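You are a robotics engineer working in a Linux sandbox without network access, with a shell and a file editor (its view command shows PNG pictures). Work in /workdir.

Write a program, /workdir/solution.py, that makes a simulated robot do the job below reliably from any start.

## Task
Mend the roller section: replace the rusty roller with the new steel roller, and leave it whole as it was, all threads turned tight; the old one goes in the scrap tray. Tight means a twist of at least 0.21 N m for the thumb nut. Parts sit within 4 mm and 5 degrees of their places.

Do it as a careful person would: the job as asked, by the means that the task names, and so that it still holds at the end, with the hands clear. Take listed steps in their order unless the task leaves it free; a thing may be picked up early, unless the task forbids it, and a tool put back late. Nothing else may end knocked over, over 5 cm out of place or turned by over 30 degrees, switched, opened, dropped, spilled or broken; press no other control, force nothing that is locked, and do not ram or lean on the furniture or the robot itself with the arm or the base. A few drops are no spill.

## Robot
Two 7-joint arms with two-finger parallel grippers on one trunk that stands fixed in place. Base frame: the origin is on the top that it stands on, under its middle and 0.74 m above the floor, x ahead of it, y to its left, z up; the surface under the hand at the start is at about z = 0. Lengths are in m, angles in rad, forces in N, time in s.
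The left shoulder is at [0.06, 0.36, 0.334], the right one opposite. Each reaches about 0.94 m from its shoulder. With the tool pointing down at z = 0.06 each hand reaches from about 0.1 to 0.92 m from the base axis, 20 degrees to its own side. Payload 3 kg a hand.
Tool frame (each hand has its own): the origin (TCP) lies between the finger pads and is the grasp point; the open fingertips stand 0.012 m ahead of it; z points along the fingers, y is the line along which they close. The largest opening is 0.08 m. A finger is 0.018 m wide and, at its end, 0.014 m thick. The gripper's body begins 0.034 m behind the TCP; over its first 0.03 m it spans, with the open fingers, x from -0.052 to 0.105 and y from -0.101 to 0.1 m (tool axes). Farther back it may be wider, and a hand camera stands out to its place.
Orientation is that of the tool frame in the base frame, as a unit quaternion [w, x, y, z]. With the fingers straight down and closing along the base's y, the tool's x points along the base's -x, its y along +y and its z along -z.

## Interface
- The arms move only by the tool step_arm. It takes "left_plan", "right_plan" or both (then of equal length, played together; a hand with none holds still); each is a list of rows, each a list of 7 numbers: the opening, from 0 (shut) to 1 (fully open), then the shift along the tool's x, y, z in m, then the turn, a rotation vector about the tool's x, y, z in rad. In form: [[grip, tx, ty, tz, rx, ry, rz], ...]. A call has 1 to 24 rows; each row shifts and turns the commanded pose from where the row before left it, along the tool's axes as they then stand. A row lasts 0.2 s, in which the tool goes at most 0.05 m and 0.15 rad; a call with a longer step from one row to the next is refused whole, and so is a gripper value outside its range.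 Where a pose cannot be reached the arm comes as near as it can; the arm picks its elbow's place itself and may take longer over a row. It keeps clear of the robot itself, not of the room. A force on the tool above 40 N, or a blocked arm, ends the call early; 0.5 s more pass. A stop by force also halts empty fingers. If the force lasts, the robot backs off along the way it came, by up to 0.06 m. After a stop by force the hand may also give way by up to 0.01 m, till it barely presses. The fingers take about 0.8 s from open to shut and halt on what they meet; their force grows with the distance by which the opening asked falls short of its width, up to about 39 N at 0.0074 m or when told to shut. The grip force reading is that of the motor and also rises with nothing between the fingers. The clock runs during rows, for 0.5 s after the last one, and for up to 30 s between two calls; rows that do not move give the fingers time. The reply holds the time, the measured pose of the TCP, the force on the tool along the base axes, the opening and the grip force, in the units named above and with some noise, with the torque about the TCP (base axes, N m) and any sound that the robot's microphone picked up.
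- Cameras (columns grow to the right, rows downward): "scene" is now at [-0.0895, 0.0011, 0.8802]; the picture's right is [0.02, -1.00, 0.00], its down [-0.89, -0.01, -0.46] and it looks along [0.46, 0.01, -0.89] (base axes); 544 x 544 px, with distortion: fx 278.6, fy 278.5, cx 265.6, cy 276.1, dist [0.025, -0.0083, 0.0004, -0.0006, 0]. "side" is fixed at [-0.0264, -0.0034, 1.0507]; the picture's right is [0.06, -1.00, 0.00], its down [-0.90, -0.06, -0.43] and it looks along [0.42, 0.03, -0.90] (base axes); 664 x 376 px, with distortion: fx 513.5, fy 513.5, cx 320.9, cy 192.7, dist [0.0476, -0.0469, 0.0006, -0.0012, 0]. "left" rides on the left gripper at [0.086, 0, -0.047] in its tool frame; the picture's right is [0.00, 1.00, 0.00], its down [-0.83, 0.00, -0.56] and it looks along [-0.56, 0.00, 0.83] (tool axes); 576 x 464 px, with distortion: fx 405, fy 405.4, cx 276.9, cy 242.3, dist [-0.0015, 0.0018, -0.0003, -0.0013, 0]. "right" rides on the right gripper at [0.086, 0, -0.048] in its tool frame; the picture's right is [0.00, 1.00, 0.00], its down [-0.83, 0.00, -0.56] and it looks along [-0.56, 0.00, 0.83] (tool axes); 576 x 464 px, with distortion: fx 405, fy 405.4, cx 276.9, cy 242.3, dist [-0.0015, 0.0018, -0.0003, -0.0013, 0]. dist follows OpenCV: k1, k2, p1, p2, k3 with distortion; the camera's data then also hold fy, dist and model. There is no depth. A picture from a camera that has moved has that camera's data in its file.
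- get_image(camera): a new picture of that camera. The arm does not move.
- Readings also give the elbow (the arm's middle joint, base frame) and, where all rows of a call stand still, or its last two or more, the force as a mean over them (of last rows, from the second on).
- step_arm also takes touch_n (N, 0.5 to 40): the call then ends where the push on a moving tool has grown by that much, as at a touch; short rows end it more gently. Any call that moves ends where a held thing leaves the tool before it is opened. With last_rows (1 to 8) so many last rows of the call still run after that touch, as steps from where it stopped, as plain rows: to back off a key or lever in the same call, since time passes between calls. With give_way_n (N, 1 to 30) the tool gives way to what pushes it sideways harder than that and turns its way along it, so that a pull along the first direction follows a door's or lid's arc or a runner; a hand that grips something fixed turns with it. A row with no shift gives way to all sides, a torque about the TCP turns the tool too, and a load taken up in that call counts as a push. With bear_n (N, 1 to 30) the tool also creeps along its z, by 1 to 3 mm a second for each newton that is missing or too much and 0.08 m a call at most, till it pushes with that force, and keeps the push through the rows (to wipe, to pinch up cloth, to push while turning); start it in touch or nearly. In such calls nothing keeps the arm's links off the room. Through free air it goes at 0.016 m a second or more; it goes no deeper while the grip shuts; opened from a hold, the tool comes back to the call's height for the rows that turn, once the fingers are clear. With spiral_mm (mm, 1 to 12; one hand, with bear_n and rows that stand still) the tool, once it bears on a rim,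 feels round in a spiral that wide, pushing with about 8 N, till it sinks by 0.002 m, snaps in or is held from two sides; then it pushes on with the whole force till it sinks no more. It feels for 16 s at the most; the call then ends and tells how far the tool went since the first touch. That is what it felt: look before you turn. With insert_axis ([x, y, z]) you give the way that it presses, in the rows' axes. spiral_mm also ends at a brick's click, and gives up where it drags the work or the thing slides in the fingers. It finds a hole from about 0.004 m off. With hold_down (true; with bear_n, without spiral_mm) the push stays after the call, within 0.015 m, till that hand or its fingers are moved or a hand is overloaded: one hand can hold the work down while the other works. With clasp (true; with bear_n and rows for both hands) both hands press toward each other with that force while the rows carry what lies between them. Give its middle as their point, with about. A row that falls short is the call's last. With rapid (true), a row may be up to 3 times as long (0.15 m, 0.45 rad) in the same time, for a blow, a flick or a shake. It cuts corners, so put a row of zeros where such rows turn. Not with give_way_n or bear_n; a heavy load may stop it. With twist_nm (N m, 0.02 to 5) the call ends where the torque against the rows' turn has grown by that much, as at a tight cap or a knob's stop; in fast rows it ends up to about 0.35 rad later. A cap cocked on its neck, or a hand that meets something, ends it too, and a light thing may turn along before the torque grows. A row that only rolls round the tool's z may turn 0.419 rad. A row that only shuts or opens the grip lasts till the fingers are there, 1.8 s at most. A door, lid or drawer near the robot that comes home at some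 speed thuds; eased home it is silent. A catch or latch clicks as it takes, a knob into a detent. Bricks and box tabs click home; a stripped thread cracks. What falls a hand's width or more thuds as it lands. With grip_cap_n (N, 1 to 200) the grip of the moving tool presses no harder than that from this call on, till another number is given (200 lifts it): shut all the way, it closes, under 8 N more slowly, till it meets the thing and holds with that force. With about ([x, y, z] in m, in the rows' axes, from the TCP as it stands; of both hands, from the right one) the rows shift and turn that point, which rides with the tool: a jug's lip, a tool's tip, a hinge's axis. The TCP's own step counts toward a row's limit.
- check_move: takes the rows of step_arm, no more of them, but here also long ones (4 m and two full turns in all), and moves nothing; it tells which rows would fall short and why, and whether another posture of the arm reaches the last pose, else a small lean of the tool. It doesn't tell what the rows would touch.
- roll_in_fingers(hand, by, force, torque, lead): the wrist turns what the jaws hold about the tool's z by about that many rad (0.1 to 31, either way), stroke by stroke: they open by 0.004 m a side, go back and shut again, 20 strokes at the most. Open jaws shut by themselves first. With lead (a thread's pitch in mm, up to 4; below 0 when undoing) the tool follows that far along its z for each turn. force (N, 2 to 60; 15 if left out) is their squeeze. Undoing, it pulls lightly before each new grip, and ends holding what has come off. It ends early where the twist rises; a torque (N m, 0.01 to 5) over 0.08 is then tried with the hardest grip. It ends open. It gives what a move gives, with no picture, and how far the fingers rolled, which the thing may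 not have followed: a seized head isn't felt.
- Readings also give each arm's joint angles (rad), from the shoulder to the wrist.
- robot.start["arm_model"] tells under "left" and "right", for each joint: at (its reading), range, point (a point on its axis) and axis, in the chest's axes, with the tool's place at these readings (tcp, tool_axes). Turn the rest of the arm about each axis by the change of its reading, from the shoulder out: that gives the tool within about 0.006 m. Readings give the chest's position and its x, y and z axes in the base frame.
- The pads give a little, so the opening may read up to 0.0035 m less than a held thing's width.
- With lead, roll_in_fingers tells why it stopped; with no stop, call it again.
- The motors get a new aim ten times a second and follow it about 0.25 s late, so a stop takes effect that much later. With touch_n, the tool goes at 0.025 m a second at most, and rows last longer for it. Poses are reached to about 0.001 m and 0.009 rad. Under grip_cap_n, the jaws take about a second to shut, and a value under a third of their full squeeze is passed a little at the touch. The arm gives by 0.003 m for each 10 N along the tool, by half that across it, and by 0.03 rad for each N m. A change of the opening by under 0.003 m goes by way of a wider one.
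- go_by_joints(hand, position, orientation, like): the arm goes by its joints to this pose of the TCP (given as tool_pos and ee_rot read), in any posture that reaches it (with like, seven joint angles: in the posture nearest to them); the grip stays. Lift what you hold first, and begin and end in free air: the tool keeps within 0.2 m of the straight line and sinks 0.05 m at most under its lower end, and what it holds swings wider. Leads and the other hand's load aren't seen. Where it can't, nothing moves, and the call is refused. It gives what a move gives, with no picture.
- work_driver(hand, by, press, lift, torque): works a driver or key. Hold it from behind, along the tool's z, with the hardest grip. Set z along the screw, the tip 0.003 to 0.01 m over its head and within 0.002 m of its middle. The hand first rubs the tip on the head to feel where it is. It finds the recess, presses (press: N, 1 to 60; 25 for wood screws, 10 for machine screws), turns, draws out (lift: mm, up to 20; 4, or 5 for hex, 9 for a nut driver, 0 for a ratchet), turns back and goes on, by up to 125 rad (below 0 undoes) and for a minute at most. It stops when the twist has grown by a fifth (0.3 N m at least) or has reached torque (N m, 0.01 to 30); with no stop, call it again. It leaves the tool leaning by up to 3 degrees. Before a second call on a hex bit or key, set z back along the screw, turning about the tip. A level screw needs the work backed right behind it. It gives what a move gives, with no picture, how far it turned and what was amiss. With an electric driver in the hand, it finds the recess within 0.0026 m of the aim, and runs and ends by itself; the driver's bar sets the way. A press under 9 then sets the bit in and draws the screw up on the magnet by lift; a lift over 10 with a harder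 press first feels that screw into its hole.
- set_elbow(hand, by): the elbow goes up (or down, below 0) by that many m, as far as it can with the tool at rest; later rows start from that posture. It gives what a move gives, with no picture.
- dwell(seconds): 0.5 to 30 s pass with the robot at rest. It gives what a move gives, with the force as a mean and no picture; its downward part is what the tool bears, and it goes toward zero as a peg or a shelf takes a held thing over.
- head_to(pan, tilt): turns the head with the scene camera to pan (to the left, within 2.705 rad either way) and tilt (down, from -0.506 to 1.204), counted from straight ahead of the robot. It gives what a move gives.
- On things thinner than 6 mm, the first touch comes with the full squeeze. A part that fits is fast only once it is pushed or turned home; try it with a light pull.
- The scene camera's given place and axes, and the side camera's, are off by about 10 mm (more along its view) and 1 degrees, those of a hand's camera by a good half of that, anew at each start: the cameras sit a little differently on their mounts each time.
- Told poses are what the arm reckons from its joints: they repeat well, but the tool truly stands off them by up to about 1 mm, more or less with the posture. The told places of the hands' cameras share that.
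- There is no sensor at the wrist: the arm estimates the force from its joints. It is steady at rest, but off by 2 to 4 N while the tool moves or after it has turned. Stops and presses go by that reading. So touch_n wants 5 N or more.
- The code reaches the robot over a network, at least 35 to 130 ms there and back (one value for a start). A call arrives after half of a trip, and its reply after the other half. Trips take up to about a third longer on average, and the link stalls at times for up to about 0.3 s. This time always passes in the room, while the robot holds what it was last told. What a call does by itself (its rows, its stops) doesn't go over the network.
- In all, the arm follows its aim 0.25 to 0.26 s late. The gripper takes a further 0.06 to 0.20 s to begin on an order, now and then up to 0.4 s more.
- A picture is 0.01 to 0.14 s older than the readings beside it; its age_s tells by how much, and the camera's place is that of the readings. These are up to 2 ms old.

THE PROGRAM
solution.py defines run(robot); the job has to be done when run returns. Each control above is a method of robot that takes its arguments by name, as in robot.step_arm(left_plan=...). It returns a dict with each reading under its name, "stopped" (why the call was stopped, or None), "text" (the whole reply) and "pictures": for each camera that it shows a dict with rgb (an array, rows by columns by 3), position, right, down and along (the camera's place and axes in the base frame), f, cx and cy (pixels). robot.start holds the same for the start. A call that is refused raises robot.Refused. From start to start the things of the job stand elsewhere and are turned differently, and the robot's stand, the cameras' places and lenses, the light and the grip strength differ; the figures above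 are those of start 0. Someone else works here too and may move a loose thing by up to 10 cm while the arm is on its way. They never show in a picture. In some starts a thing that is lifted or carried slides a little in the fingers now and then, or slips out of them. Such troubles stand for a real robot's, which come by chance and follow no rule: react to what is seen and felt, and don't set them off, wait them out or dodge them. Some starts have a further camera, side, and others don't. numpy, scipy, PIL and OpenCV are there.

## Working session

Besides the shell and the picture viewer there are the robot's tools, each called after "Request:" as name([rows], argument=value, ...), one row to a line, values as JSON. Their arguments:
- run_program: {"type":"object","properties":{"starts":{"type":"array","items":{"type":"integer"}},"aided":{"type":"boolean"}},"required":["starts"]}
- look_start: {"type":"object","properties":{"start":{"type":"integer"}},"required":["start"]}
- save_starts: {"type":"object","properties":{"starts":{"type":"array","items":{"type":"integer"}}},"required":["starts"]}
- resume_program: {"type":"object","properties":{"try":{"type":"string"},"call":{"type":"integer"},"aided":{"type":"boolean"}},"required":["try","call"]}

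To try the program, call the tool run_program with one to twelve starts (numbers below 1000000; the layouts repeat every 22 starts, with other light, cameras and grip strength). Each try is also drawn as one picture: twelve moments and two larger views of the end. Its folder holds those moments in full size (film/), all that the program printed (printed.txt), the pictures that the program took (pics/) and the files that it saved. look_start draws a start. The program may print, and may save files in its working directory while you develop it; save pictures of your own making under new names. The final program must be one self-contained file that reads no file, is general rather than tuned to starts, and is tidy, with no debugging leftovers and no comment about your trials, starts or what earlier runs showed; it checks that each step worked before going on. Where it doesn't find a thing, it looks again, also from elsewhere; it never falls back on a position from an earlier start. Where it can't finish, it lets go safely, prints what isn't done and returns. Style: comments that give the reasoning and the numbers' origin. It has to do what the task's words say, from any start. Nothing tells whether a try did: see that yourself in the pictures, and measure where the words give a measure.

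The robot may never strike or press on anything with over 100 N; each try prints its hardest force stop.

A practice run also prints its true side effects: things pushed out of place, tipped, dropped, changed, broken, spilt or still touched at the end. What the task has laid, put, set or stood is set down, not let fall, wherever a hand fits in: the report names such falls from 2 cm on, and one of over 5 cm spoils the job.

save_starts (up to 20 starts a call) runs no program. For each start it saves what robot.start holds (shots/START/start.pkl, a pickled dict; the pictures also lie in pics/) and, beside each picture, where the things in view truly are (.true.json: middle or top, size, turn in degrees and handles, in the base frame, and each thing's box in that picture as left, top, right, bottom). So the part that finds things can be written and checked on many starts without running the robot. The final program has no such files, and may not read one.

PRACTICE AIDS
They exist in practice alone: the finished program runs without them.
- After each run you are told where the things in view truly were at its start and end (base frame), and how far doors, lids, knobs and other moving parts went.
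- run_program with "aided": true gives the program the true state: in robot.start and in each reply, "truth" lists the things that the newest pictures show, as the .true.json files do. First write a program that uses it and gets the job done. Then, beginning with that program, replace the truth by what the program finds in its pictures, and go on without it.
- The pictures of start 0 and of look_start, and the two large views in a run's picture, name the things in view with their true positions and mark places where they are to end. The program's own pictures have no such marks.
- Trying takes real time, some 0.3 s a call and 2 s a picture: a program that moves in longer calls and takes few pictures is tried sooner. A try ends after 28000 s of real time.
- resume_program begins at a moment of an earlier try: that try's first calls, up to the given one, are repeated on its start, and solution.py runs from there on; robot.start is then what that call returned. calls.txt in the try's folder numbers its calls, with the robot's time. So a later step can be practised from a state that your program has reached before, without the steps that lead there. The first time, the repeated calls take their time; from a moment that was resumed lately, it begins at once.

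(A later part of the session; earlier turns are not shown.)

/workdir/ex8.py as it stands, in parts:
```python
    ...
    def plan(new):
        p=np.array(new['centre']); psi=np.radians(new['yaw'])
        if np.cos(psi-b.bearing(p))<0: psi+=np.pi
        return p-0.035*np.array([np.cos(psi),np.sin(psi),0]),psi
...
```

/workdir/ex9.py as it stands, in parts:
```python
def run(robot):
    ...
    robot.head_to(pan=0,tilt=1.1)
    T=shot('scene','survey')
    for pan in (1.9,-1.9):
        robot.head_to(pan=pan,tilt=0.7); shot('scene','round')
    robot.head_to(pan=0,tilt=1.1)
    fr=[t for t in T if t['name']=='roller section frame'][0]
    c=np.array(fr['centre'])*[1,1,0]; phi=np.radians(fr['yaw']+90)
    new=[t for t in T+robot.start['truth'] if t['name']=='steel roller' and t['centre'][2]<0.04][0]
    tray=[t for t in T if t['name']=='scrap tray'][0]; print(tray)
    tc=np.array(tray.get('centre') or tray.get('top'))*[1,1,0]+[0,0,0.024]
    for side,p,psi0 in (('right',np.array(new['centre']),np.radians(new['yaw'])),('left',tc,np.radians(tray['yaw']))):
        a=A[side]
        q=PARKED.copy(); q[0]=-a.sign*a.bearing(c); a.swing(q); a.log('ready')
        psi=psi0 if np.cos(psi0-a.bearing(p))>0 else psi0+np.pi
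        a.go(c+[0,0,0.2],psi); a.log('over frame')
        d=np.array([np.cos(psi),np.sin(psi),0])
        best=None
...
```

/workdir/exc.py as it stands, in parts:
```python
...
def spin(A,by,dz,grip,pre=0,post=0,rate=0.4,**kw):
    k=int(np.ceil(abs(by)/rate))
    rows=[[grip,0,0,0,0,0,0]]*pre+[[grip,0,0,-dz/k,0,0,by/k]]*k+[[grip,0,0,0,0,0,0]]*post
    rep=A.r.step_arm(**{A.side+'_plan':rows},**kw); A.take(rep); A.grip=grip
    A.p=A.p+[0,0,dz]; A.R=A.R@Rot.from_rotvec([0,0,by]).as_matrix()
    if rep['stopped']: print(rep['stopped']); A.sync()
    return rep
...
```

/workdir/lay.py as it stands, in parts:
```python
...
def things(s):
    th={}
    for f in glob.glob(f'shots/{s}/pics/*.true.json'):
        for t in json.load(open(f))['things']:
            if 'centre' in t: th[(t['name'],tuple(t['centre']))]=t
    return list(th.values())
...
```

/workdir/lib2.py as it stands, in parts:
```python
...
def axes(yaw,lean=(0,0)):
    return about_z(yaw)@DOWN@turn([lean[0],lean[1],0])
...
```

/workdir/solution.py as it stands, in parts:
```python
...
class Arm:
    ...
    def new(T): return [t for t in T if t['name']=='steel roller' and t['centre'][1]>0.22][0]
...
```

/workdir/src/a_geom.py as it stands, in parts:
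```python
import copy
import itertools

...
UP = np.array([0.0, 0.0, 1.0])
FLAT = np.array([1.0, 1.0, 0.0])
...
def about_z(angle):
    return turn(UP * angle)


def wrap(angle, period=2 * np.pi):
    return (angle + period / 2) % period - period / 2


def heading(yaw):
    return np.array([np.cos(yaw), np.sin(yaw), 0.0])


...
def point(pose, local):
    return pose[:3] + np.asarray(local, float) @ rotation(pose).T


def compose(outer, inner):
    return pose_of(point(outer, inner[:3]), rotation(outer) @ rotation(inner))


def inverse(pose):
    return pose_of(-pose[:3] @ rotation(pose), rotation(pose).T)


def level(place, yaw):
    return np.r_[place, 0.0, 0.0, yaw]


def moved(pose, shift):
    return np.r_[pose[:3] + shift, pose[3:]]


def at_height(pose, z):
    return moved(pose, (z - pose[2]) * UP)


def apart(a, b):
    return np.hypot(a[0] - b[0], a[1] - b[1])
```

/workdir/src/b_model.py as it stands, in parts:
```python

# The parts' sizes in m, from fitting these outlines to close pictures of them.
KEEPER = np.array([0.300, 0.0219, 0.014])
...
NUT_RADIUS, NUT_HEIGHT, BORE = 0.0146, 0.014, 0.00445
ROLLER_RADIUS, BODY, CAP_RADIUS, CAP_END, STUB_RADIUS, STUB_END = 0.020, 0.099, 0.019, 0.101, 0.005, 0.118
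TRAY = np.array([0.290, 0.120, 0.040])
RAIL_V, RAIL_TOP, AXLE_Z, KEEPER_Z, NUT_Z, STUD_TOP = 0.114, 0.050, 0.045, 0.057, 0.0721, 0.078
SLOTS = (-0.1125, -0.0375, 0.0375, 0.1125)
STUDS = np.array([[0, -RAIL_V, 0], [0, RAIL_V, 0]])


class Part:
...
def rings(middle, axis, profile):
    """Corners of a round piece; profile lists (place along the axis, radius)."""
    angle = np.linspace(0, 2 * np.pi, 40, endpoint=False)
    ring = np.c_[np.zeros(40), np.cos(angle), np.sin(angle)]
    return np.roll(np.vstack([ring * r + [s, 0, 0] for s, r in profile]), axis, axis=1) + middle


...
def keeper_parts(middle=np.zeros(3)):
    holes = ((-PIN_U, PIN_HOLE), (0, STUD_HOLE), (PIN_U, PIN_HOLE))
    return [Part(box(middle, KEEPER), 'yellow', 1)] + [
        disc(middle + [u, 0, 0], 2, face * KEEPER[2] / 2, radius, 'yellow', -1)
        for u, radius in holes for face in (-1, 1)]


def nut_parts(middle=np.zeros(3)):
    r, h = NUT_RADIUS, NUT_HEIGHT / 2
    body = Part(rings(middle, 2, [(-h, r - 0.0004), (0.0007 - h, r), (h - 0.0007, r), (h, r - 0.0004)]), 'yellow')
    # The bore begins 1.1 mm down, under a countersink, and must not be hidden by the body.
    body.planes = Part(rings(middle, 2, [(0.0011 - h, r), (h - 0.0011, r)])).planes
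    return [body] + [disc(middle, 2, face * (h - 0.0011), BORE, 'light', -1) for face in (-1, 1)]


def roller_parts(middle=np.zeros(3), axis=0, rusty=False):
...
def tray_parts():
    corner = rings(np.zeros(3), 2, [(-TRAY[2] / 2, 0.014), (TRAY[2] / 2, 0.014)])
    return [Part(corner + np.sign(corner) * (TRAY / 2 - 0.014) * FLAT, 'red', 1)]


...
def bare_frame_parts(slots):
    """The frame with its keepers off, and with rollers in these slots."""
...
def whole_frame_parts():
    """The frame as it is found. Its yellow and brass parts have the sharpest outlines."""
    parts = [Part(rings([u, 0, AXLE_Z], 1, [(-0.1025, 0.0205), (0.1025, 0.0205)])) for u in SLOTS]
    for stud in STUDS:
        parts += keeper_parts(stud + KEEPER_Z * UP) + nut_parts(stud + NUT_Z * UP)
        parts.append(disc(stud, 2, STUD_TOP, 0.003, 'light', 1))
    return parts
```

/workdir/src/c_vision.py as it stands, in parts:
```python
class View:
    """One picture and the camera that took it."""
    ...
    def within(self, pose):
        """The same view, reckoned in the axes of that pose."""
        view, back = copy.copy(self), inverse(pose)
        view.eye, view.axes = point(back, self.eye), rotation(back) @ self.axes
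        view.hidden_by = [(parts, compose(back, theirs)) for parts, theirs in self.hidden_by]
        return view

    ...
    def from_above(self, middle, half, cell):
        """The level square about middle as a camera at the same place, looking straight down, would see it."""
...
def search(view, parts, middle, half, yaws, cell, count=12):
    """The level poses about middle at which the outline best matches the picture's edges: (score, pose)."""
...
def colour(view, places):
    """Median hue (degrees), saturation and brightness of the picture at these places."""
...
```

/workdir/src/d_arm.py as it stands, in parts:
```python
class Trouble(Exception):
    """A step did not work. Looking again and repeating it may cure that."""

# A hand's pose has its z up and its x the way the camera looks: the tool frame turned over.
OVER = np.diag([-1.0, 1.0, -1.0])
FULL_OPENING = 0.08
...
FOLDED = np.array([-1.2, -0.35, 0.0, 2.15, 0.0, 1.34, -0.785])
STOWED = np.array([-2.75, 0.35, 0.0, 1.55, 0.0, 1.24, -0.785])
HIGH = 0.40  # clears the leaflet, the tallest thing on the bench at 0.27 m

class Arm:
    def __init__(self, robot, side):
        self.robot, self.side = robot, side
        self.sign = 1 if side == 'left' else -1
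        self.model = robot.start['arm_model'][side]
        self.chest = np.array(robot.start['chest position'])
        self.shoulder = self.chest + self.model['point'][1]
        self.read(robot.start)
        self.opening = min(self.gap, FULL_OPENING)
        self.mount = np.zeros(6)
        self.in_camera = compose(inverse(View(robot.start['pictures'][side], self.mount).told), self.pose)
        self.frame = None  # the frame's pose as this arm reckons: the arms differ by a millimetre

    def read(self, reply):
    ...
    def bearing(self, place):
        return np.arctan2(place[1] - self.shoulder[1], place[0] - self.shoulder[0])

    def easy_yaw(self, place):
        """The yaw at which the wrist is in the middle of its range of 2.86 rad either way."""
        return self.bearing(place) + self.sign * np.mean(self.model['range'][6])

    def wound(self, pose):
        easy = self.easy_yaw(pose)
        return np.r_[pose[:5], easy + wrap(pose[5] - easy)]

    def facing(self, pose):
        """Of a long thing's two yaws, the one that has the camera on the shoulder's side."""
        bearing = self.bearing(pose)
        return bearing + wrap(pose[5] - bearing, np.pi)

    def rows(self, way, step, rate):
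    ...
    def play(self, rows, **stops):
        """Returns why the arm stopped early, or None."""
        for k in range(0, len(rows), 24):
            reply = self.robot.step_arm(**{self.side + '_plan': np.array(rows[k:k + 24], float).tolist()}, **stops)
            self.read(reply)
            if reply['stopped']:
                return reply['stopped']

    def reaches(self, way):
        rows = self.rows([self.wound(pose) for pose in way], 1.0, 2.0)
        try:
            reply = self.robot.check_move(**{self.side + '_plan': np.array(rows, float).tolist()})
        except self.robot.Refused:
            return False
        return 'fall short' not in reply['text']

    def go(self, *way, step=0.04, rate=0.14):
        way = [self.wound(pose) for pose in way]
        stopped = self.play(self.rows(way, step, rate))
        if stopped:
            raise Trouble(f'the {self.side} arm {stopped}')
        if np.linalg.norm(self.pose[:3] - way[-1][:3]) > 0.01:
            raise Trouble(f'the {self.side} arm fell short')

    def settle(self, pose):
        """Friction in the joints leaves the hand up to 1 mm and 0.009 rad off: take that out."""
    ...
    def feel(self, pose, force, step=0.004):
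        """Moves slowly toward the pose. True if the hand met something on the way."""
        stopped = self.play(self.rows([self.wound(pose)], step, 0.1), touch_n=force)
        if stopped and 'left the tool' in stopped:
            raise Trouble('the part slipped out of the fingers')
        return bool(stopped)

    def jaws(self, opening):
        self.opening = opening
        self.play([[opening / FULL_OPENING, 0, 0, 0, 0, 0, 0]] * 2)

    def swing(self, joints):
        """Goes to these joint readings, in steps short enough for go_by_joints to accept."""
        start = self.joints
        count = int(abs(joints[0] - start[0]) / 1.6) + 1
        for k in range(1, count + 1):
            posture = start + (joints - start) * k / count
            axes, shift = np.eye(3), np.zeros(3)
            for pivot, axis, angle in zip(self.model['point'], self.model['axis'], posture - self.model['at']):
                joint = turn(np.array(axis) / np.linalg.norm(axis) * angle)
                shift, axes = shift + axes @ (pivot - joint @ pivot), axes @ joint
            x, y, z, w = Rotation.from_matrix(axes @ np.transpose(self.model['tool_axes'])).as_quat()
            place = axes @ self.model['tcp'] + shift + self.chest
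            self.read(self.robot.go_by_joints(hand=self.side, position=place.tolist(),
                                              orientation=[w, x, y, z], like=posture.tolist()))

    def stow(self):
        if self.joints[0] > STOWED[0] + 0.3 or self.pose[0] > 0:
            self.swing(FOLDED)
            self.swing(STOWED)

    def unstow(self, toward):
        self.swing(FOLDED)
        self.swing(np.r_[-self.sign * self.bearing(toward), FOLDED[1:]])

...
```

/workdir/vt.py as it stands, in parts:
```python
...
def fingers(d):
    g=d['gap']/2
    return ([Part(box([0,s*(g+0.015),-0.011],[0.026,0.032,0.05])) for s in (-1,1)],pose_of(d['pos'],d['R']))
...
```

View /workdir/v/a.png

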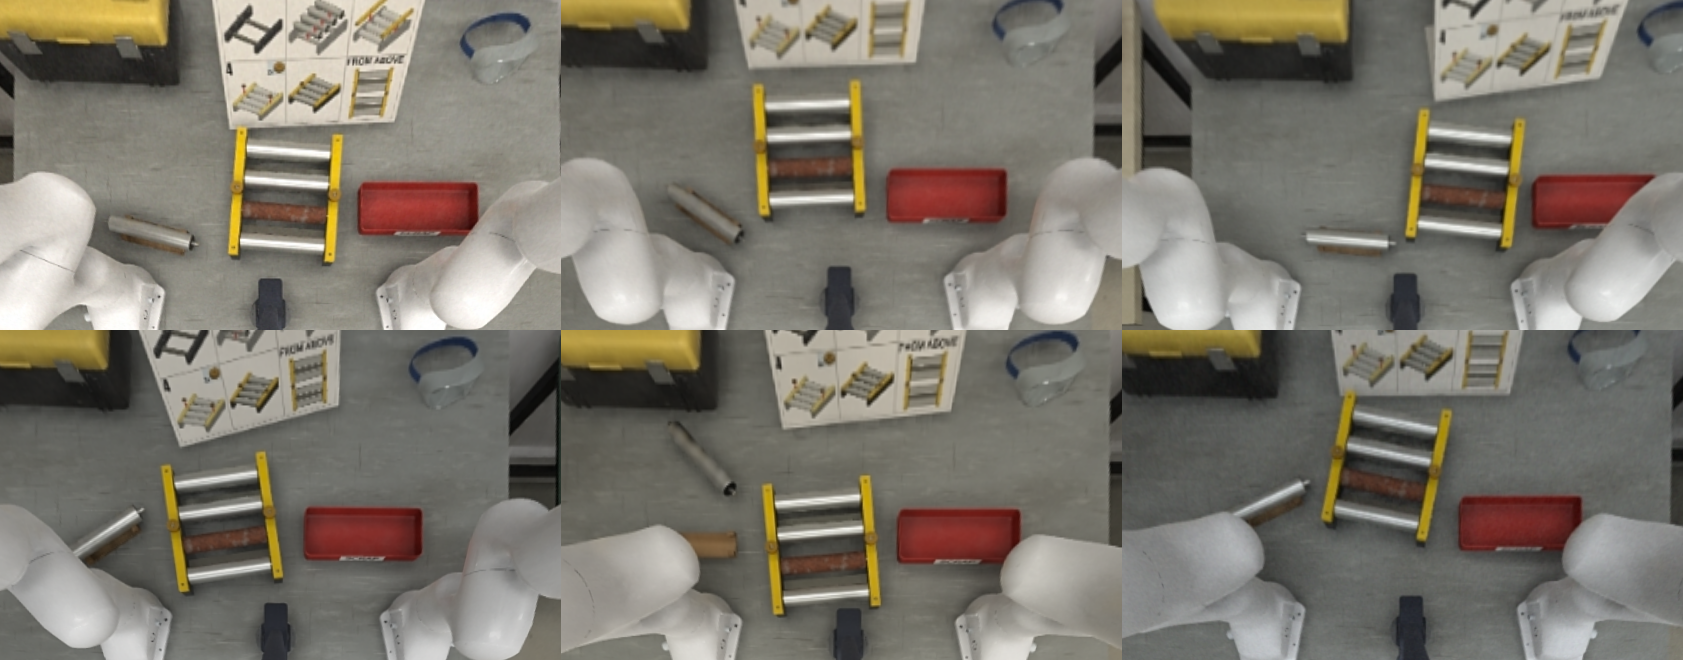

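```bash
cd /workdir
python3 - <<'EOF'
s=open('src/c_vision.py').read()
s+='''

def not_bench(view):
    """The places where the head camera sees anything but bare bench."""
    above = view.from_above(BENCH, 0.8, 0.005)
    light = above.channels['light'] + 10
    shade = np.log(cv2.GaussianBlur(light, (0, 0), 0.7))
    slope = np.hypot(cv2.Sobel(shade, cv2.CV_32F, 1, 0), cv2.Sobel(shade, cv2.CV_32F, 0, 1)) / 8
    tint = np.dstack([above.channels[name] / light for name in ('yellow', 'red')])
    # Most of what lies near the middle is bench. The limits are about twice its streaks and shading.
    near = np.linalg.norm(above.places - BENCH, axis=2) < 0.45
    odd = ((slope > 0.035) | (np.linalg.norm(tint - np.median(tint[near], axis=0), axis=2) > 0.1)
           | (abs(shade - np.median(shade[near])) > 0.35) | ~above.shown)
    _, patch, stats, _ = cv2.connectedComponentsWithStats(odd.astype(np.uint8))
    return above.places[odd & (stats[patch, cv2.CC_STAT_AREA] > 12)]
'''
open('src/c_vision.py','w').write(s)
s=open('src/b_model.py').read()
s=s.replace("STUDS = np.array([[0, -RAIL_V, 0], [0, RAIL_V, 0]])\n","STUDS = np.array([[0, -RAIL_V, 0], [0, RAIL_V, 0]])\nBENCH = np.array([0.35, 0.0, 0.0])  # the middle of the bench that both arms reach\n")
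open('src/b_model.py','w').write(s)

s=open('src/d_arm.py').read()
s=s.replace("        self.frame = None  # the frame's pose as this arm reckons: the arms differ by a millimetre\n","")
s=s.replace('''    def swing(self, joints):''','''    def spin(self, opening, yaw, rise=0.0, rate=0.41, **stops):
        """Sets the jaws, then turns the hand about its own axis. True if it was stopped."""
        self.opening, by = opening, yaw - self.pose[5]
        count, grip = int(abs(by) / rate) + 1, opening / FULL_OPENING
        return bool(self.play([[grip, 0, 0, 0, 0, 0, 0]] + [[grip, 0, 0, -rise / count, 0, 0, -by / count]] * count, **stops))

    def swing(self, joints):''')
s=s.replace('''        if self.joints[0] > STOWED[0] + 0.3 or self.pose[0] > 0:
            self.swing(FOLDED)
            self.swing(STOWED)
''','''        bearing = self.bearing(self.pose)
        drawn_in = level(self.shoulder * FLAT + 0.45 * heading(bearing) + HIGH * UP, bearing)
        self.play(self.rows([at_height(self.pose, max(self.pose[2], TALL + 0.02)), drawn_in], 0.045, 0.14))
        self.swing(FOLDED)
        self.swing(STOWED)
''')
s=s.replace("HIGH = 0.40  # clears the leaflet, the tallest thing on the bench at 0.27 m","TALL = 0.28  # the leaflet, the tallest thing on the bench, stands 0.27 m high\nHIGH = 0.40")
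open('src/d_arm.py','w').write(s)
EOF
cat > src/e_things.py <<'EOF'

class Thing:
    """Something on the bench, and where it was last seen."""

    def __init__(self, name, parts, size, seat=None, holds=(), above=0.0):
        self.name, self.parts, self.size = name, parts, np.array(size)
        self.seat = seat  # its pose in the frame's axes, once the section is whole
        self.holds, self.above = holds, above  # the hand's places along it, best first, and over its middle
        self.pose = None
        self.round = size[0] == size[1]

    def gap_to(self, places):
        """How far these places lie outside its plan."""
        local = abs((places - self.pose[:3]) @ about_z(self.pose[5]))
        return np.linalg.norm(np.maximum(local - self.size / 2, 0) * FLAT, axis=-1)

    def slack(self, shift, tilt, yaw):
        """For fit: a nut's yaw and a roller's roll do not show."""
        return np.r_[np.ones(3) * shift, 0 if self.size[1] == self.size[2] else tilt, tilt, 0 if self.round else yaw]


def make_nut(stud):
    # The fingertips, 12 mm under the hand's point, stay 3 mm clear of the keeper and the rollers.
    return Thing('thumb nut', nut_parts(), [2 * NUT_RADIUS, 2 * NUT_RADIUS, NUT_HEIGHT],
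                 level(stud + NUT_Z * UP, 0), [0.0], 0.0075)


def make_keeper(stud):
    # 7 mm past the middle the camera sees the stud's hole, and the fingers still fit between two rollers.
    return Thing('keeper', keeper_parts(), KEEPER, level(stud + KEEPER_Z * UP, 0), [0.007], 0.008)


def make_roller(rusty):
    # Short of the middle, the camera sees the near end. Held over 0.06 m short, a roller droops.
    return Thing('rusty roller' if rusty else 'new roller', roller_parts(rusty=rusty),
                 [2 * STUB_END, 2 * ROLLER_RADIUS, 2 * ROLLER_RADIUS], None, [-0.035, -0.05, -0.02], 0.005)
EOF
cat > src/f_job.py <<'EOF'

CARRY = 0.115  # the hand's height with a load: a roller then passes 12 mm over the studs
NEAREST, FARTHEST = 0.33, 0.78  # between these distances from its shoulder a hand turns freely
MARGIN = 0.04
# Points round the underside of the gripper's body and of its camera, in the hand's axes.
HAND = np.array([[x, y, 0.031] for x, y in ((-0.1, -0.02), (-0.1, 0.02), (-0.03, -0.1), (-0.03, 0.1), (-0.05, 0),
                                            (0.03, -0.1), (0.03, 0.1), (0.04, -0.04), (0.04, 0.04))])
DETOURS = [np.zeros(3)] + [r * heading(a) for r in (0.06, 0.12, 0.2) for a in np.arange(8) * np.pi / 4]
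WIDE = (30, 20, 12, 8, 5, 3, 2.5, 2)
GOOD = 0.55
LEAD = 0.00125 / (2 * np.pi)  # the thread's rise for each radian
STROKE = 2.4
TRIES = 5


class Job:
    def __init__(self, robot):
        self.robot = robot
        self.arms = [Arm(robot, side) for side in ('left', 'right')]
        self.arm = self.held = self.in_hand = None
        self.frame = Thing('frame', whole_frame_parts(), [0.3, 0.25, 2 * STUD_TOP])
        self.tray = Thing('scrap tray', tray_parts(), TRAY)
        self.old, self.new = make_roller(True), make_roller(False)
        self.nuts, self.keepers = [make_nut(stud) for stud in STUDS], [make_keeper(stud) for stud in STUDS]
        self.things = [self.frame, self.tray, self.old, self.new, *self.nuts, *self.keepers]
        self.clutter = []  # (places of unknown things, their assumed height)
        self.head_mount = np.zeros(6)

    # ---- Getting about

    def known(self, *but):
        return [thing for thing in self.things if thing.pose is not None and thing not in (self.held, *but)]

    def room(self, places, *but):
        """How far, sideways, each place is from anything that reaches up to it."""
        gaps = [(tree.query(places[..., :2])[0], top) for tree, top in self.clutter]
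        gaps += [(thing.gap_to(places), thing.pose[2] + thing.size[2] / 2) for thing in self.known(*but)]
        return np.min([np.where(places[..., 2] < top, gap, 1) for gap, top in gaps], axis=0)

    def risk(self, poses):
        """For each pose of the hand: how far it or its load comes within the margin, or out of easy reach."""
        body = HAND
        if self.held:
            body = np.vstack([HAND, point(self.in_hand, np.linspace(-0.5, 0.5, 7)[:, None] * self.held.size * [1, 0, 0])])
        room = self.room(np.array([point(pose, body) for pose in poses])).min(axis=1)
        span = np.array([apart(pose, self.arm.shoulder) for pose in poses])
        return np.maximum(MARGIN - room, 0) + 0.2 * abs(span - np.clip(span, NEAREST, FARTHEST))

    def ways(self, goal):
        """Up, across and down again, the shortest safe way first. A load stays low, in case it slips."""
        here, ways = self.arm.pose, []
        low = np.clip(max(here[2], goal[2]), CARRY, TALL + 0.04)
        for z in (low,) if self.held else (low, TALL + 0.04):
            start, end = at_height(here, z), at_height(goal, z)
            for shift in DETOURS:
                via = moved((start + end) / 2, shift)
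                risk = self.risk(np.vstack([np.linspace(start, via, 7), np.linspace(via, end, 7)])).mean()
                ways.append((40 * risk + apart(start, via) + apart(via, end) + 2 * z, [start, via, end, goal]))
        return [way for _, way in sorted(ways, key=lambda way: way[0])]

    def travel(self, plans):
        """Takes the hand to the first pose of one of the plans, and returns that plan's index.

        A plan lists poses that the arm must be able to pass. Earlier plans are preferred, unless they are riskier.
        """
        plans = [[self.arm.wound(pose) for pose in plan] for plan in plans]
        for k in np.argsort([0.001 * k + self.risk(plan).max() for k, plan in enumerate(plans)]):
            for way in self.ways(plans[k][0])[:7:3]:
                if self.arm.reaches(way + plans[k][1:]):
                    self.arm.go(*way)
                    return k
        raise OutOfReach(f'the {self.arm.side} arm does not reach there')

    def arms_for(self, *places):
        """Both arms, first the one that reaches these places more easily."""
        def strain(arm):
            spans = np.array([apart(place, arm.shoulder) for place in places])
            return abs(spans - np.clip(spans, NEAREST, FARTHEST)).max() + 0.01 * (arm is not self.arm)
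        return sorted(self.arms, key=strain)

    def use(self, arm, toward=BENCH):
        """One arm works at a time, and the other stands back. An arm with a load stays."""
        if arm is not self.arm and not self.held:
            if self.arm:
                self.arm.stow()
            self.arm = arm
            if arm:
                arm.unstow(toward)

    # ---- Finding things

    def look(self, at):
        view = self.arm.look()
        if self.held:
            view.hidden_by.append((self.held.parts, compose(view.hand, self.in_hand)))
        whole = self.frame.parts is not self.bare
        view.hidden_by += [(thing.parts, thing.pose) for thing in self.known(at, self.tray) if not whole]
        return view

    def overview(self):
        self.use(None)
        self.robot.head_to(pan=0, tilt=1.1)
        return View(self.robot.get_image(camera='scene')['pictures']['scene'], self.head_mount)

    def look_down(self, thing, pose, height):
        """A picture from that high over the pose, with the thing in its middle."""
        # The camera sits 0.086 m behind and 0.047 m over the hand's point, and looks ahead by 6 in 10.
        height = max(height, CARRY - pose[2])
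        ahead = 0.6 * (height + 0.047) - 0.086
        first = self.arm.bearing(pose) if thing.round else self.arm.facing(pose)
        yaws = first + np.array([0, 1, -1, 2, -2, 3, -3, 4]) * np.pi / 4
        self.travel([[level(pose[:3] - ahead * heading(yaw) + height * UP, yaw)] for yaw in yaws])
        return self.look(thing)

    def mistaken(self, thing, pose):
        """True if that is where another thing of the same shape lies."""
        others = [other.pose for other in self.known(thing) if (other.size == thing.size).all()]
        if thing in (self.old, self.new):
            others += [point(self.frame.pose, [u, 0, 0]) for u in self.idle]
        return any(apart(pose, other) < 0.02 for other in others)

    def matches(self, view, thing, middle, half, cell, count):
        """Poses about middle where the picture looks like the thing: (score, pose), best first."""
        yaws = [0] if thing.round else np.arange(0, np.pi, 4 * cell / thing.size[0])
        found = search(view, thing.parts, middle, half, yaws, cell, 10 * count)
        return [(score, pose) for score, pose in found if not self.mistaken(thing, pose)][:count]

    def measure(self, view, thing, guess):
        """The thing's pose near the guess and how well it fits."""
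        tilt = 0.002 if thing in (self.frame, self.tray) else 0.03
        pose, _, share = fit([view], thing.parts, guess, thing.slack([0.01, 0.01, tilt / 3], tilt, 0.03), reaches=WIDE)
        return (0.0 if self.mistaken(thing, pose) else share), pose

    def on_bench(self, thing, place):
        return place[:3] * FLAT + (thing is not self.frame) * thing.size[2] / 2 * UP

    def head_matches(self, view, thing):
        found = self.matches(view, thing, self.on_bench(thing, BENCH), 0.6, 0.003 if thing.size[1] < 0.1 else 0.004, 40)
        if thing is self.new:
            # Steel shows little from afar, so it must also be grey and have bare bench round it.
            odd = cKDTree(not_bench(view)[:, :2])
            ring = rings(np.zeros(3), 2, [(0, 1)]) * [0.17, 0.08, 0]
            spine = np.linspace(-0.08, 0.08, 9)[:, None] * [1, 0, 0]
            found = [(score * (odd.query(point(pose, ring)[:, :2])[0] > 0.006).mean(), pose) for score, pose in found
                     if colour(view, point(pose, spine))[1] < 0.3 and self.frame.gap_to(pose[:3]) > 0.02]
        return [pose for _, pose in sorted(found, key=lambda match: -match[0])]

    def leads(self, thing):
        """Poses worth a close look. The search widens from where the thing was to the whole bench."""
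        def from_high(pose):
            self.use(self.arms_for(pose)[0], pose)
            with contextlib.suppress(OutOfReach):
                view = self.look_down(thing, pose, TALL + 0.04 - pose[2])
                found = self.matches(view, thing, self.on_bench(thing, pose), 0.2, 0.003, 3)
                yield from (pose for score, pose in found if score > 0.25)

        if thing.pose is not None:
            yield thing.pose
            yield from from_high(thing.pose)
        yield from self.head_matches(self.overview(), thing)[:3]
        for y, x in itertools.product((0.5, 0.25, 0, -0.25, -0.5), (0.22, 0.48)):
            yield from from_high(level([x, y, 0], 0))

    def find(self, thing, arm=None):
        for lead in self.leads(thing):
            self.use(arm or self.arms_for(lead)[0], lead)
            for _ in range(2):
                try:
                    view = self.look_down(thing, lead, 0.06 + 0.4 * thing.size[0])
                except OutOfReach:
                    break
                share, pose = self.measure(view, thing, lead)
                if share < 0.75:
                    guesses = [pose for _, pose in self.matches(view, thing, lead[:3], 0.12, 0.002, 3)]
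                    share, pose = max([(share, pose)] + [self.measure(view, thing, guess) for guess in guesses],
                                      key=lambda match: match[0])
                if share > GOOD and apart(pose, lead) < 0.04:
                    thing.pose = pose
                    return
                if share < 0.4:
                    break
                lead = pose
        raise Trouble(f'the {thing.name} was not found')

    def calibrate(self, arm):
        """Finds where the hand's camera truly sits, from pictures of the whole frame taken from all sides."""
        self.use(arm, self.frame.pose)
        frame = self.frame.pose
        frame[5] = wrap(frame[5], np.pi)
        views, far_side = [], -arm.sign * RAIL_V
        for u, v, z, yaw in ((-0.02, 0, 0.32, 0), (0, 0.8, 0.19, -1.57), (0, 0.8, 0.17, -3.14), (0, 0.5, 0.2, 0.7),
                             (0, 1, 0.13, 0), (0, 1, CARRY, 0)):
            self.travel([[compose(frame, level([u, v * far_side, z], arm.sign * yaw + other))] for other in (0, 0.5, -0.5)])
            views.append(arm.look())
            if len(views) == 1:
                frame = self.matches(views[0], self.frame, frame[:3], 0.14, 0.003, 1)[0][1]
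                frame[5] = wrap(frame[5], np.pi)
            # The slack is what the robot's data give for its cameras, and for a level bench at z = 0.
            frame, mount, share = fit(views, self.frame.parts, frame * [1, 1, 0, 0, 0, 1], [0.01, 0.01, 0.001, 0.002, 0.002, 0.03],
                                      np.zeros(6), [0.006] * 3 + [0.012] * 3, WIDE)
            self.frame.pose = frame
        if share < 0.7:
            raise Trouble('the pictures of the frame do not agree')
        arm.mount = mount
        return views[0]

    def survey(self):
        """Finds the things, the free bench, the cameras' true places and the rusty roller's slot."""
        self.frame.pose = None
        view = self.overview()
        for thing in (self.frame, self.tray, self.new):
            thing.pose = next(iter(self.head_matches(view, thing)), None)
        if self.frame.pose is None:
            raise Trouble('the frame was not found')
        # What lies within 5 cm of a known thing is its blur, its shadow or its cradle, and low.
        places = not_bench(view)
        low = np.min([thing.gap_to(places) for thing in self.known()], axis=0) < 0.05
        self.clutter = [(cKDTree(places[low, :2]), 0.02), (cKDTree(places[~low, :2]), TALL)]
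        for arm in reversed(self.arms_for(self.frame.pose)):
            above = self.calibrate(arm)
        tints = [colour(above, point(self.frame.pose, [[u, v, AXLE_Z + 0.015] for v in np.linspace(-0.08, 0.08, 17)]))[1]
                 for u in SLOTS]
        if max(tints) < 1.5 * np.median(tints):
            raise Trouble('no roller looks rusty')
        slot = SLOTS[np.argmax(tints)]
        self.idle = [u for u in SLOTS if u != slot]
        self.old.seat = self.new.seat = level([slot, 0, AXLE_Z], np.pi / 2)
        for thing in (self.old, *self.keepers, *self.nuts):
            thing.pose = compose(self.frame.pose, thing.seat)
        self.frame.parts = self.bare = bare_frame_parts(self.idle)

    # ---- Taking and setting down

    def on_stud(self, thing):
        return thing in self.nuts and thing.pose[2] > NUT_Z - 0.003 and any(
            apart(thing.pose, point(self.frame.pose, stud)) < 0.004 for stud in STUDS)

    def gripping(self, thing):
        # The pads give, so the gap reads up to 3.5 mm under the width.
        return -0.004 < self.arm.gap - thing.size[1] < 0.002

    def grasp(self, thing, holds):
        """Closes the hand on the thing, at the first of the places along it that the arm can reach."""
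        arm = self.arm
        if thing.round:
            yaws = arm.bearing(thing.pose) + np.array([0, 1, -1, 2, -2, 3, -3, 4]) * np.pi / 4
        else:
            yaws = arm.facing(thing.pose) + np.array([0, np.pi])
        choices = list(itertools.product(holds, yaws))

        def grip(hold, yaw):
            along = 0 if thing.round else hold * np.cos(yaw - thing.pose[5])
            return level(point(thing.pose, [along, 0, 0]) + thing.above * UP, yaw)

        arm.opening = thing.size[1] + 0.014
        hold, yaw = choices[self.travel([[moved(grip(*choice), 0.035 * UP), grip(*choice)] for choice in choices])]
        # A last look: the thing may have been moved while the arm was on its way.
        share, pose = self.measure(self.look(thing), thing, thing.pose)
        if share < 0.45 or apart(pose, thing.pose) > 0.01:
            raise Trouble(f'the {thing.name} is no longer where it was')
        thing.pose = pose
        goal = grip(hold, yaw if thing.round else yaw + wrap(pose[5] - yaw, np.pi))
        arm.settle(moved(goal, 0.025 * UP))
        if arm.feel(goal, 9):
            raise Trouble(f'the hand met something on its way to the {thing.name}')
        arm.settle(goal)
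        arm.jaws(0)
        if not self.gripping(thing):
            raise Trouble(f'the fingers missed the {thing.name}')
        self.in_hand = level([-hold, 0, -thing.above], 0)

    def fetch(self, thing, bound_for):
        """Ends with the thing in the hand and lifted clear."""
        if self.held is thing:
            return
        for arm in self.arms_for(thing.pose if thing.pose is not None else BENCH, bound_for):
            self.find(thing, arm)
            with contextlib.suppress(OutOfReach):
                self.grasp(thing, thing.holds)
                break
            if thing is self.new:
                with contextlib.suppress(OutOfReach):
                    self.draw_out(thing)
                    self.find(thing, arm)
                    self.grasp(thing, thing.holds)
                    break
        else:
            raise Trouble(f'neither arm reaches the {thing.name}')
        if self.on_stud(thing):
            self.unscrew(thing)
        self.held = thing
        arm.go(moved(arm.pose, 0.02 * UP), step=0.005)
        if not self.gripping(thing):
            raise Trouble(f'the {thing.name} did not come up')

    def draw_out(self, roller):
        """Where the hand reaches only an end of the roller, it slides the roller that way and lets go."""
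        self.grasp(roller, [-0.065, -0.08, -0.09])
        shift = (0.04 - self.in_hand[0]) * heading(self.arm.pose[5])
        self.arm.go(moved(self.arm.pose, shift + 0.001 * UP), step=0.004)
        roller.pose = moved(roller.pose, shift)
        self.let_go(roller)

    def check_hold(self):
        """Measures how the thing sits in the fingers, for it may have slid."""
        thing, view = self.held, self.arm.look()
        view = view.within(view.hand)
        slack = thing.slack([0.005, 0.0005, 0.002], 0.05, 0.003)
        best = 0
        for shift in (0, 0.005, -0.005, 0.012, -0.012):
            pose, _, share = fit([view], thing.parts, moved(self.in_hand, [shift, 0, 0]), slack, reaches=WIDE)
            if share > best:
                best, in_hand = share, pose
            if share > 0.8:
                break
        if best < 0.45:
            raise Trouble(f'the {thing.name} sits badly in the fingers')
        self.in_hand = in_hand

    def hand_for(self, pose):
        return compose(pose, inverse(self.in_hand))

    def let_go(self, thing):
        self.held = None
        self.arm.jaws(thing.size[1] + 0.014)
        self.arm.go(moved(self.arm.pose, 0.03 * UP), step=0.01)

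    def set_down(self, goals):
        """Stands the held thing at one of these poses on the bench or in the tray."""
        thing, arm = self.held, self.arm
        hands = [self.hand_for(goal) for goal in goals]
        hand = hands[self.travel([[at_height(hand, CARRY), hand] for hand in hands])]
        arm.feel(moved(hand, 0.012 * UP), 9, step=0.005)
        if arm.pose[2] > hand[2] + 0.016:
            raise Trouble(f'something is in the way of the {thing.name}')
        if not arm.feel(moved(hand, -0.008 * UP), 6, step=0.002):
            raise Trouble(f'the {thing.name} did not touch down')
        thing.pose = compose(arm.pose, self.in_hand)
        self.let_go(thing)

    def free_spots(self, thing):
        """Poses on the bench with room for the thing and for the hand, near it and not across the frame."""
        rail = point(inverse(self.frame.pose), self.arm.pose[:3])[1]
        x, y = np.mgrid[0.1:0.7:0.015, -0.7:0.7:0.015].reshape(2, -1)
        places = np.c_[x, y, 0 * x + thing.size[2] / 2]
        span = np.hypot(x - self.arm.shoulder[0], y - self.arm.shoulder[1])
        places = places[(span > NEAREST - 0.03) & (span < FARTHEST + 0.04) & (self.room(places) > 0.03)]
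        across = point(inverse(self.frame.pose), places)[:, 1] * np.sign(rail) < RAIL_V
        distance = np.linalg.norm((places - self.arm.pose[:3]) * FLAT, axis=1) + 0.3 * across
        spine = np.linspace(-0.5, 0.5, 9)[:, None] * thing.size * [1, 0, 0]
        spots = []
        for yaw in self.arm.pose[5] + np.arange(-8, 8) * np.pi / 8:
            hand = self.hand_for(level(np.zeros(3), yaw))
            room = self.room(places[:, None] + point(level(np.zeros(3), yaw), spine)).min(axis=1)
            hand_room = self.room(places[:, None] + point(hand, HAND)).min(axis=1)
            cost = (distance + 0.02 * abs(yaw - self.arm.pose[5])
                    + 15 * (np.maximum(0.06 - room, 0) + np.maximum(MARGIN - hand_room, 0)))
            spots += [(cost[k], level(places[k], yaw)) for k in np.argsort(cost)[:7:6]]
        return [spot for _, spot in sorted(spots, key=lambda spot: spot[0])][:10]

    def seat(self, thing):
        """Lowers the held thing onto its place in the frame, and keeps hold of it."""
        arm = self.arm
        turns = np.arange(8) * np.pi / 4 if thing.round else np.array([0, np.pi])
        seats = [compose(thing.seat, level(np.zeros(3), angle)) for angle in turns]
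        seats.sort(key=lambda seat: abs(wrap(self.frame.pose[5] + seat[5] - arm.bearing(self.frame.pose))))
        hands = [self.hand_for(compose(self.frame.pose, seat)) for seat in seats]
        # From beside and above its place, the load does not hide the stud or the slot.
        aside = np.sign(thing.seat[1]) * 0.02 * heading(self.frame.pose[5] + np.pi / 2) * (thing in self.keepers)
        seat = seats[self.travel([[at_height(moved(hand, aside), CARRY + 0.01), at_height(hand, CARRY), hand] for hand in hands])]
        self.check_hold()
        share, frame = self.measure(self.look(self.frame), self.frame, self.frame.pose)
        if share < 0.45:
            raise Trouble('the frame is no longer where it was')
        self.frame.pose = frame
        hand = self.hand_for(compose(frame, seat))
        # The thing's underside, or the roller's stubs, start 4 mm over the first thing that they can meet.
        clear = STUD_TOP + 0.004 + thing.size[2] / 2 - seat[2] if thing is not self.new else 0.02
        arm.go(at_height(hand, CARRY))
        arm.settle(moved(hand, clear * UP))
        if not arm.feel(moved(hand, -0.004 * UP), 6, step=0.002):
            raise Trouble(f'the {thing.name} did not touch down')
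        thing.pose = compose(arm.pose, self.in_hand)

    def confirm(self, thing):
        """Looks whether the thing sits in its place; the task allows 4 mm and 5 degrees."""
        self.find(thing, self.arm)
        off = compose(inverse(compose(self.frame.pose, thing.seat)), thing.pose)
        if np.hypot(*off[:2]) > 0.003 or abs(off[2]) > 0.0015 or abs(off[4]) * thing.size[0] > 0.003:
            raise Trouble(f'the {thing.name} does not sit in its place')

    # ---- The threads

    def regrip(self, axis, z, yaw):
        self.arm.spin(0.04, yaw)
        self.arm.go(level(axis * FLAT + z * UP, yaw))

    def unscrew(self, nut):
        """Turns the gripped nut, stroke by stroke, till it comes off in the fingers."""
        arm, axis = self.arm, nut.pose[:3]
        easy, first, turned = arm.easy_yaw(axis), nut.pose[2] + nut.above, 0
        for _ in range(13):
            start = arm.pose[5]
            if arm.spin(0, easy + STROKE, LEAD * (easy + STROKE - start)):
                raise Trouble('the hand was stopped while it undid the nut')
            turned += arm.pose[5] - start
            # The stud holds 6.1 turns of thread. A nut that is off rests on its end.
            z = min(first + LEAD * turned, STUD_TOP + 0.002 + nut.above)
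            if turned > 6.4 * 2 * np.pi and not arm.feel(moved(arm.pose, 0.008 * UP), 7, step=0.002):
                return
            self.regrip(axis, z, easy - STROKE)
        raise Trouble('the nut does not come off')

    def screw_on(self, nut):
        """Runs the nut down with a light grip, which spares the thread, then makes it tight."""
        arm, axis, z = self.arm, point(self.frame.pose, nut.seat[:3]), self.arm.pose[2] - 0.0005
        easy, lowest = arm.easy_yaw(axis), self.frame.pose[2] + NUT_Z + nut.above - 0.0005
        for _ in range(13):
            sink = min(LEAD * (arm.pose[5] - easy + STROKE), z - lowest)
            if arm.spin(0, easy - STROKE, -sink, twist_nm=0.18, grip_cap_n=22) and z < lowest + 0.003:
                break
            z -= sink
            self.regrip(axis, z, easy + STROKE)
        # 0.21 N m is asked for. A tight nut stops the next try at once: the wrist gives by only 0.15 rad.
        for twist in (0.3, 0.26, 0.26, 0.26):
            self.regrip(axis, lowest, easy + 1.3)
            arm.spin(0.04, easy + 1.0, rate=0.1)
            stopped = arm.spin(0, easy - 0.5, rate=0.04, twist_nm=twist, grip_cap_n=200)
            if stopped and twist < 0.3 and arm.pose[5] > easy + 0.7:
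                return
        raise Trouble('the nut does not get tight')

    # ---- The job

    def outside(self, thing):
        return point(self.frame.pose, thing.seat[:3] * [1, 2.2, 1])

    def take_off(self, thing):
        self.fetch(thing, self.outside(thing))
        self.arm.go(at_height(self.arm.pose, CARRY - 0.01), step=0.01)
        self.check_hold()
        self.set_down(self.free_spots(thing))
        self.find(thing, self.arm)
        if thing.pose[2] > thing.size[2]:
            raise Trouble(f'the {thing.name} does not lie on the bench')

    def scrap(self, roller):
        if self.held is None:
            self.find(self.tray)
        self.fetch(roller, self.tray.pose)
        self.arm.go(at_height(self.arm.pose, CARRY), step=0.01)
        self.check_hold()
        yaw = self.arm.facing(self.tray.pose)
        self.set_down([level(self.tray.pose[:3] * FLAT + 0.024 * UP + along * heading(yaw), yaw + other)
                       for along in (0, -0.015) for other in (0, np.pi)])
        self.find(roller, self.arm)
        if self.tray.gap_to(point(roller.pose, [[-BODY, 0, 0], [BODY, 0, 0]])).max() > 0 or roller.pose[2] > 0.03:
            raise Trouble('the rusty roller does not lie in the tray')

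    def put_on(self, thing):
        self.fetch(thing, point(self.frame.pose, thing.seat[:3]))
        self.seat(thing)
        if thing in self.nuts:
            self.held = None
            self.screw_on(thing)
            thing.pose = compose(self.frame.pose, thing.seat)
        self.let_go(thing)
        self.confirm(thing)

    def recover(self):
        """After trouble: notes a lost load, and lifts the hand clear."""
        arm = self.arm
        if arm is None:
            return
        if self.held and not self.gripping(self.held):
            self.held.pose = level(self.on_bench(self.held, compose(arm.pose, self.in_hand)), arm.pose[5])
            self.held = None
        if not self.held:
            arm.jaws(min(arm.gap + 0.012, 0.054))
        arm.play(arm.rows([level(at_height(arm.pose, max(arm.pose[2], CARRY))[:3], arm.pose[5])], 0.01, 0.1))

    def attempt(self, step, *things):
        for _ in range(TRIES):
            try:
                step(*things)
                return True
            except (Trouble, self.robot.Refused) as trouble:
                print(f'Trouble: {trouble}.')
                self.recover()
        return False

    def work(self):
        self.bare, self.idle = None, ()
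        for arm in self.arms:
            arm.stow()
        if not self.attempt(self.survey):
            return
        rails = sorted(zip(self.nuts, self.keepers), key=lambda pair: self.arms_for(pair[0].pose)[0] is not self.arm)
        steps = [(self.take_off, thing) for pair in rails for thing in pair]
        steps += [(self.scrap, self.old), (self.put_on, self.new)]
        steps += [(self.put_on, thing) for pair in rails[::-1] for thing in pair[::-1]]
        for step, thing in steps:
            if not self.attempt(step, thing):
                print('Not done:', thing.name)
                return
        self.use(None)


def run(robot):
    Job(robot).work()
EOF
python3 - <<'EOF'
s=open('/workdir/src/d_arm.py').read()
s=s.replace('''# A hand's pose has''','''class OutOfReach(Trouble):
    """The arm cannot get there, and has not moved."""


# A hand's pose has''',1)
open('/workdir/src/d_arm.py','w').write(s)
s=open('/workdir/src/a_geom.py').read()
s=s.replace("import copy\n","import contextlib\nimport copy\n")
open('/workdir/src/a_geom.py','w').write(s)
EOF
cat > dbg.py <<'EOF'

# ================= development shim (not part of the final program) =================
import builtins, pickle, time, traceback, inspect
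_LOG=open('log.txt','w',buffering=1)
np.set_printoptions(precision=4,suppress=True,linewidth=200)
_S=dict(call=0,t=0,truth=[],depth=0,shot=None,fits=[],job=None)
def print(*a,**k): builtins.print('[%4d %5.0f]'%(_S['call'],_S['t'])+' '*_S['depth'],*a,file=_LOG,**k)
class _Proxy:
    def __init__(s,r): s._r=r; s.start=r.start; s.Refused=r.Refused
    def __getattr__(s,n):
        f=getattr(s._r,n)
        def g(**k):
            _S['call']+=1
            try: rep=f(**k)
            except s.Refused as e:
                print('REFUSED',n,str(e)[:200]); raise
            _S['t']=rep.get('t',_S['t'])
            if n=='get_image': _S['truth']=rep.get('truth',[]); _S['shot']=(_S['call'],k['camera'])
            if n=='step_arm':
                side='left' if 'left_plan' in k else 'right'; _S['rep']=(side,rep)
                if rep['stopped']: print('  stop:',rep['stopped'][:90],'z %.4f'%rep[side+'_tool_pos'][2],'F',rep[side+'_wrist_force'],'grip',rep[side+'_finger_gap'],rep[side+'_finger_force'])
            for l in rep.get('text','').split('\n'):
                if 'sound' in l or 'heard' in l: print('  SOUND',l[:120])
            return rep
        return g
_NAMES={'new roller':'steel roller','keeper':'yellow keeper bar','frame':'roller section frame'}
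def _err(name,pose):
    T=[t for t in _S['truth'] if t['name']==_NAMES.get(name,name) and 'centre' in t]
    if not T: return ''
    t=min(T,key=lambda t:np.linalg.norm(np.array(t['centre'])-pose[:3])); c=np.array(t['centre'])*([1,1,0] if name=='frame' else 1)
    dy=0 if name=='thumb nut' else np.degrees(wrap(pose[5]-np.radians(t['yaw']+(90 if name in('frame','keeper') else 0)),np.pi))
    return 'ERR %s %.1f tilt %s'%(((pose[:3]-c)*1000).round(1),dy,t['tilt'])
_fit=fit
def fit(views,parts,pose,slack,mount=None,mount_slack=None,reaches=(12,8,5,3,2,2)):
    tr=[]; out=_fit(views,parts,pose,slack,mount,mount_slack,reaches,tr)
    per=''
    if tr and len(views)==1:
        w,m=tr[0][4],tr[0][5]; per=' '.join('%d:%d/%d'%(i,(abs(m[w==i])<1.5).sum(),(w==i).sum()) for i in np.unique(w))
    _S['per']=per
    job=_S['job']; names=[i for i,t in enumerate(job.things) if t.parts is parts]
    _S['fits'].append(dict(by=inspect.stack(0)[1].function,shot=_S['shot'],thing=names,guess=np.array(pose),slack=np.array(slack),out=out,truth=_S['truth'],mount=job.arm.mount if job.arm else None,
        gap=job.arm.gap if job.arm else None,poses=[t.pose for t in job.things],held=job.things.index(job.held) if job.held else None,in_hand=job.in_hand,in_camera=job.arm.in_camera if job.arm else None,idle=getattr(job,'idle',())))
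    return out
def _wrap(name,after=None,quiet=False):
    f=getattr(Job,name)
    def g(self,*a,**k):
        lab=' '.join(getattr(x,'name',getattr(x,'side','')) for x in a).strip()
        if not quiet: print(name,lab,self.arm.side if self.arm else '-')
        _S['depth']+=1
        try: r=f(self,*a,**k)
        finally: _S['depth']-=1
        if after: print(' '+name,lab,after(self,r,*a))
        return r
    setattr(Job,name,g)
for _n in ('survey','take_off','scrap','put_on','unscrew','screw_on','draw_out','overview','recover'): _wrap(_n)
_wrap('measure',lambda s,r,v,t,g:'%.2f %s d %s %s | %s'%(r[0],r[1],((r[1]-g)*1000).round(1),_err(t.name,r[1]),_S['per'][:70]),True)
_wrap('calibrate',lambda s,r,a:'share %.2f mount %s frame %s %s'%(_S['fits'][-1]['out'][2],a.mount,s.frame.pose,_err('frame',s.frame.pose)),True)
_wrap('check_hold',lambda s,r:'%s %.2f %s %s | %s'%(s.held.name,_S['fits'][-1]['out'][2],(s.in_hand*1000).round(1),_err(s.held.name,compose(s.arm.pose,s.in_hand)),_S['per']),True)
_wrap('head_matches',lambda s,r,v,t:' ; '.join('%s %s'%(p[[0,1,5]].round(2),_err(t.name,p)) for p in r[:2]),True)
_wrap('grasp',lambda s,r,t,h:'%s hold %s gap %.4f F %s'%(s.arm.pose,s.in_hand[0],s.arm.gap,_S['rep'][1][s.arm.side+'_finger_force']),True)
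_wrap('free_spots',lambda s,r,t:'%s room %.3f'%(r[0][[0,1,5]],s.room(r[0][None,:3])[0]) if r else 'none',True)
_wrap('seat',lambda s,r,t:'off %s'%((compose(inverse(compose(s.frame.pose,t.seat)),t.pose)[:3]*1000).round(1)),True)
_wrap('confirm',lambda s,r,t:'off %s'%((compose(inverse(compose(s.frame.pose,t.seat)),t.pose)[:5]*1000).round(1)),True)
_spin=Arm.spin
def _spin2(self,opening,yaw,*a,**k):
    y0=self.pose[5]; r=_spin(self,opening,yaw,*a,**k)
    if r: print('  spin stopped after %.2f'%(self.pose[5]-y0),k)
    return r
Arm.spin=_spin2
_reaches=Arm.reaches
def _reaches2(self,way):
    r=_reaches(self,way)
    if not r: print('  unreachable',self.side,way[-1].round(3))
    return r
Arm.reaches=_reaches2
_init=Job.__init__
def _init2(self,robot): _S['job']=self; _init(self,robot)
Job.__init__=_init2
_run=run
def run(robot):
    t0=time.process_time()
    try: _run(_Proxy(robot))
    except Exception: print(traceback.format_exc()); builtins.print('CRASH')
    print('END cpu %.0f'%(time.process_time()-t0))
    pickle.dump(_S['fits'],open('fits.pkl','wb'))
    L=open('log.txt').read().split('\n')
    builtins.print('\n'.join(l[:110] for l in L if 'Trouble' in l or 'Not done' in l or 'END' in l)[-700:])
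EOF
cat > mk.sh <<'EOF'
#!/bin/bash
cd /workdir; cat src/*.py $@ > solution.py; python3 -m py_compile solution.py && python3 -m pyflakes solution.py 2>/dev/null | grep -v redefinition; wc -l solution.py
EOF
chmod +x mk.sh; ./mk.sh dbg.py
```

```text
1193 solution.py
```

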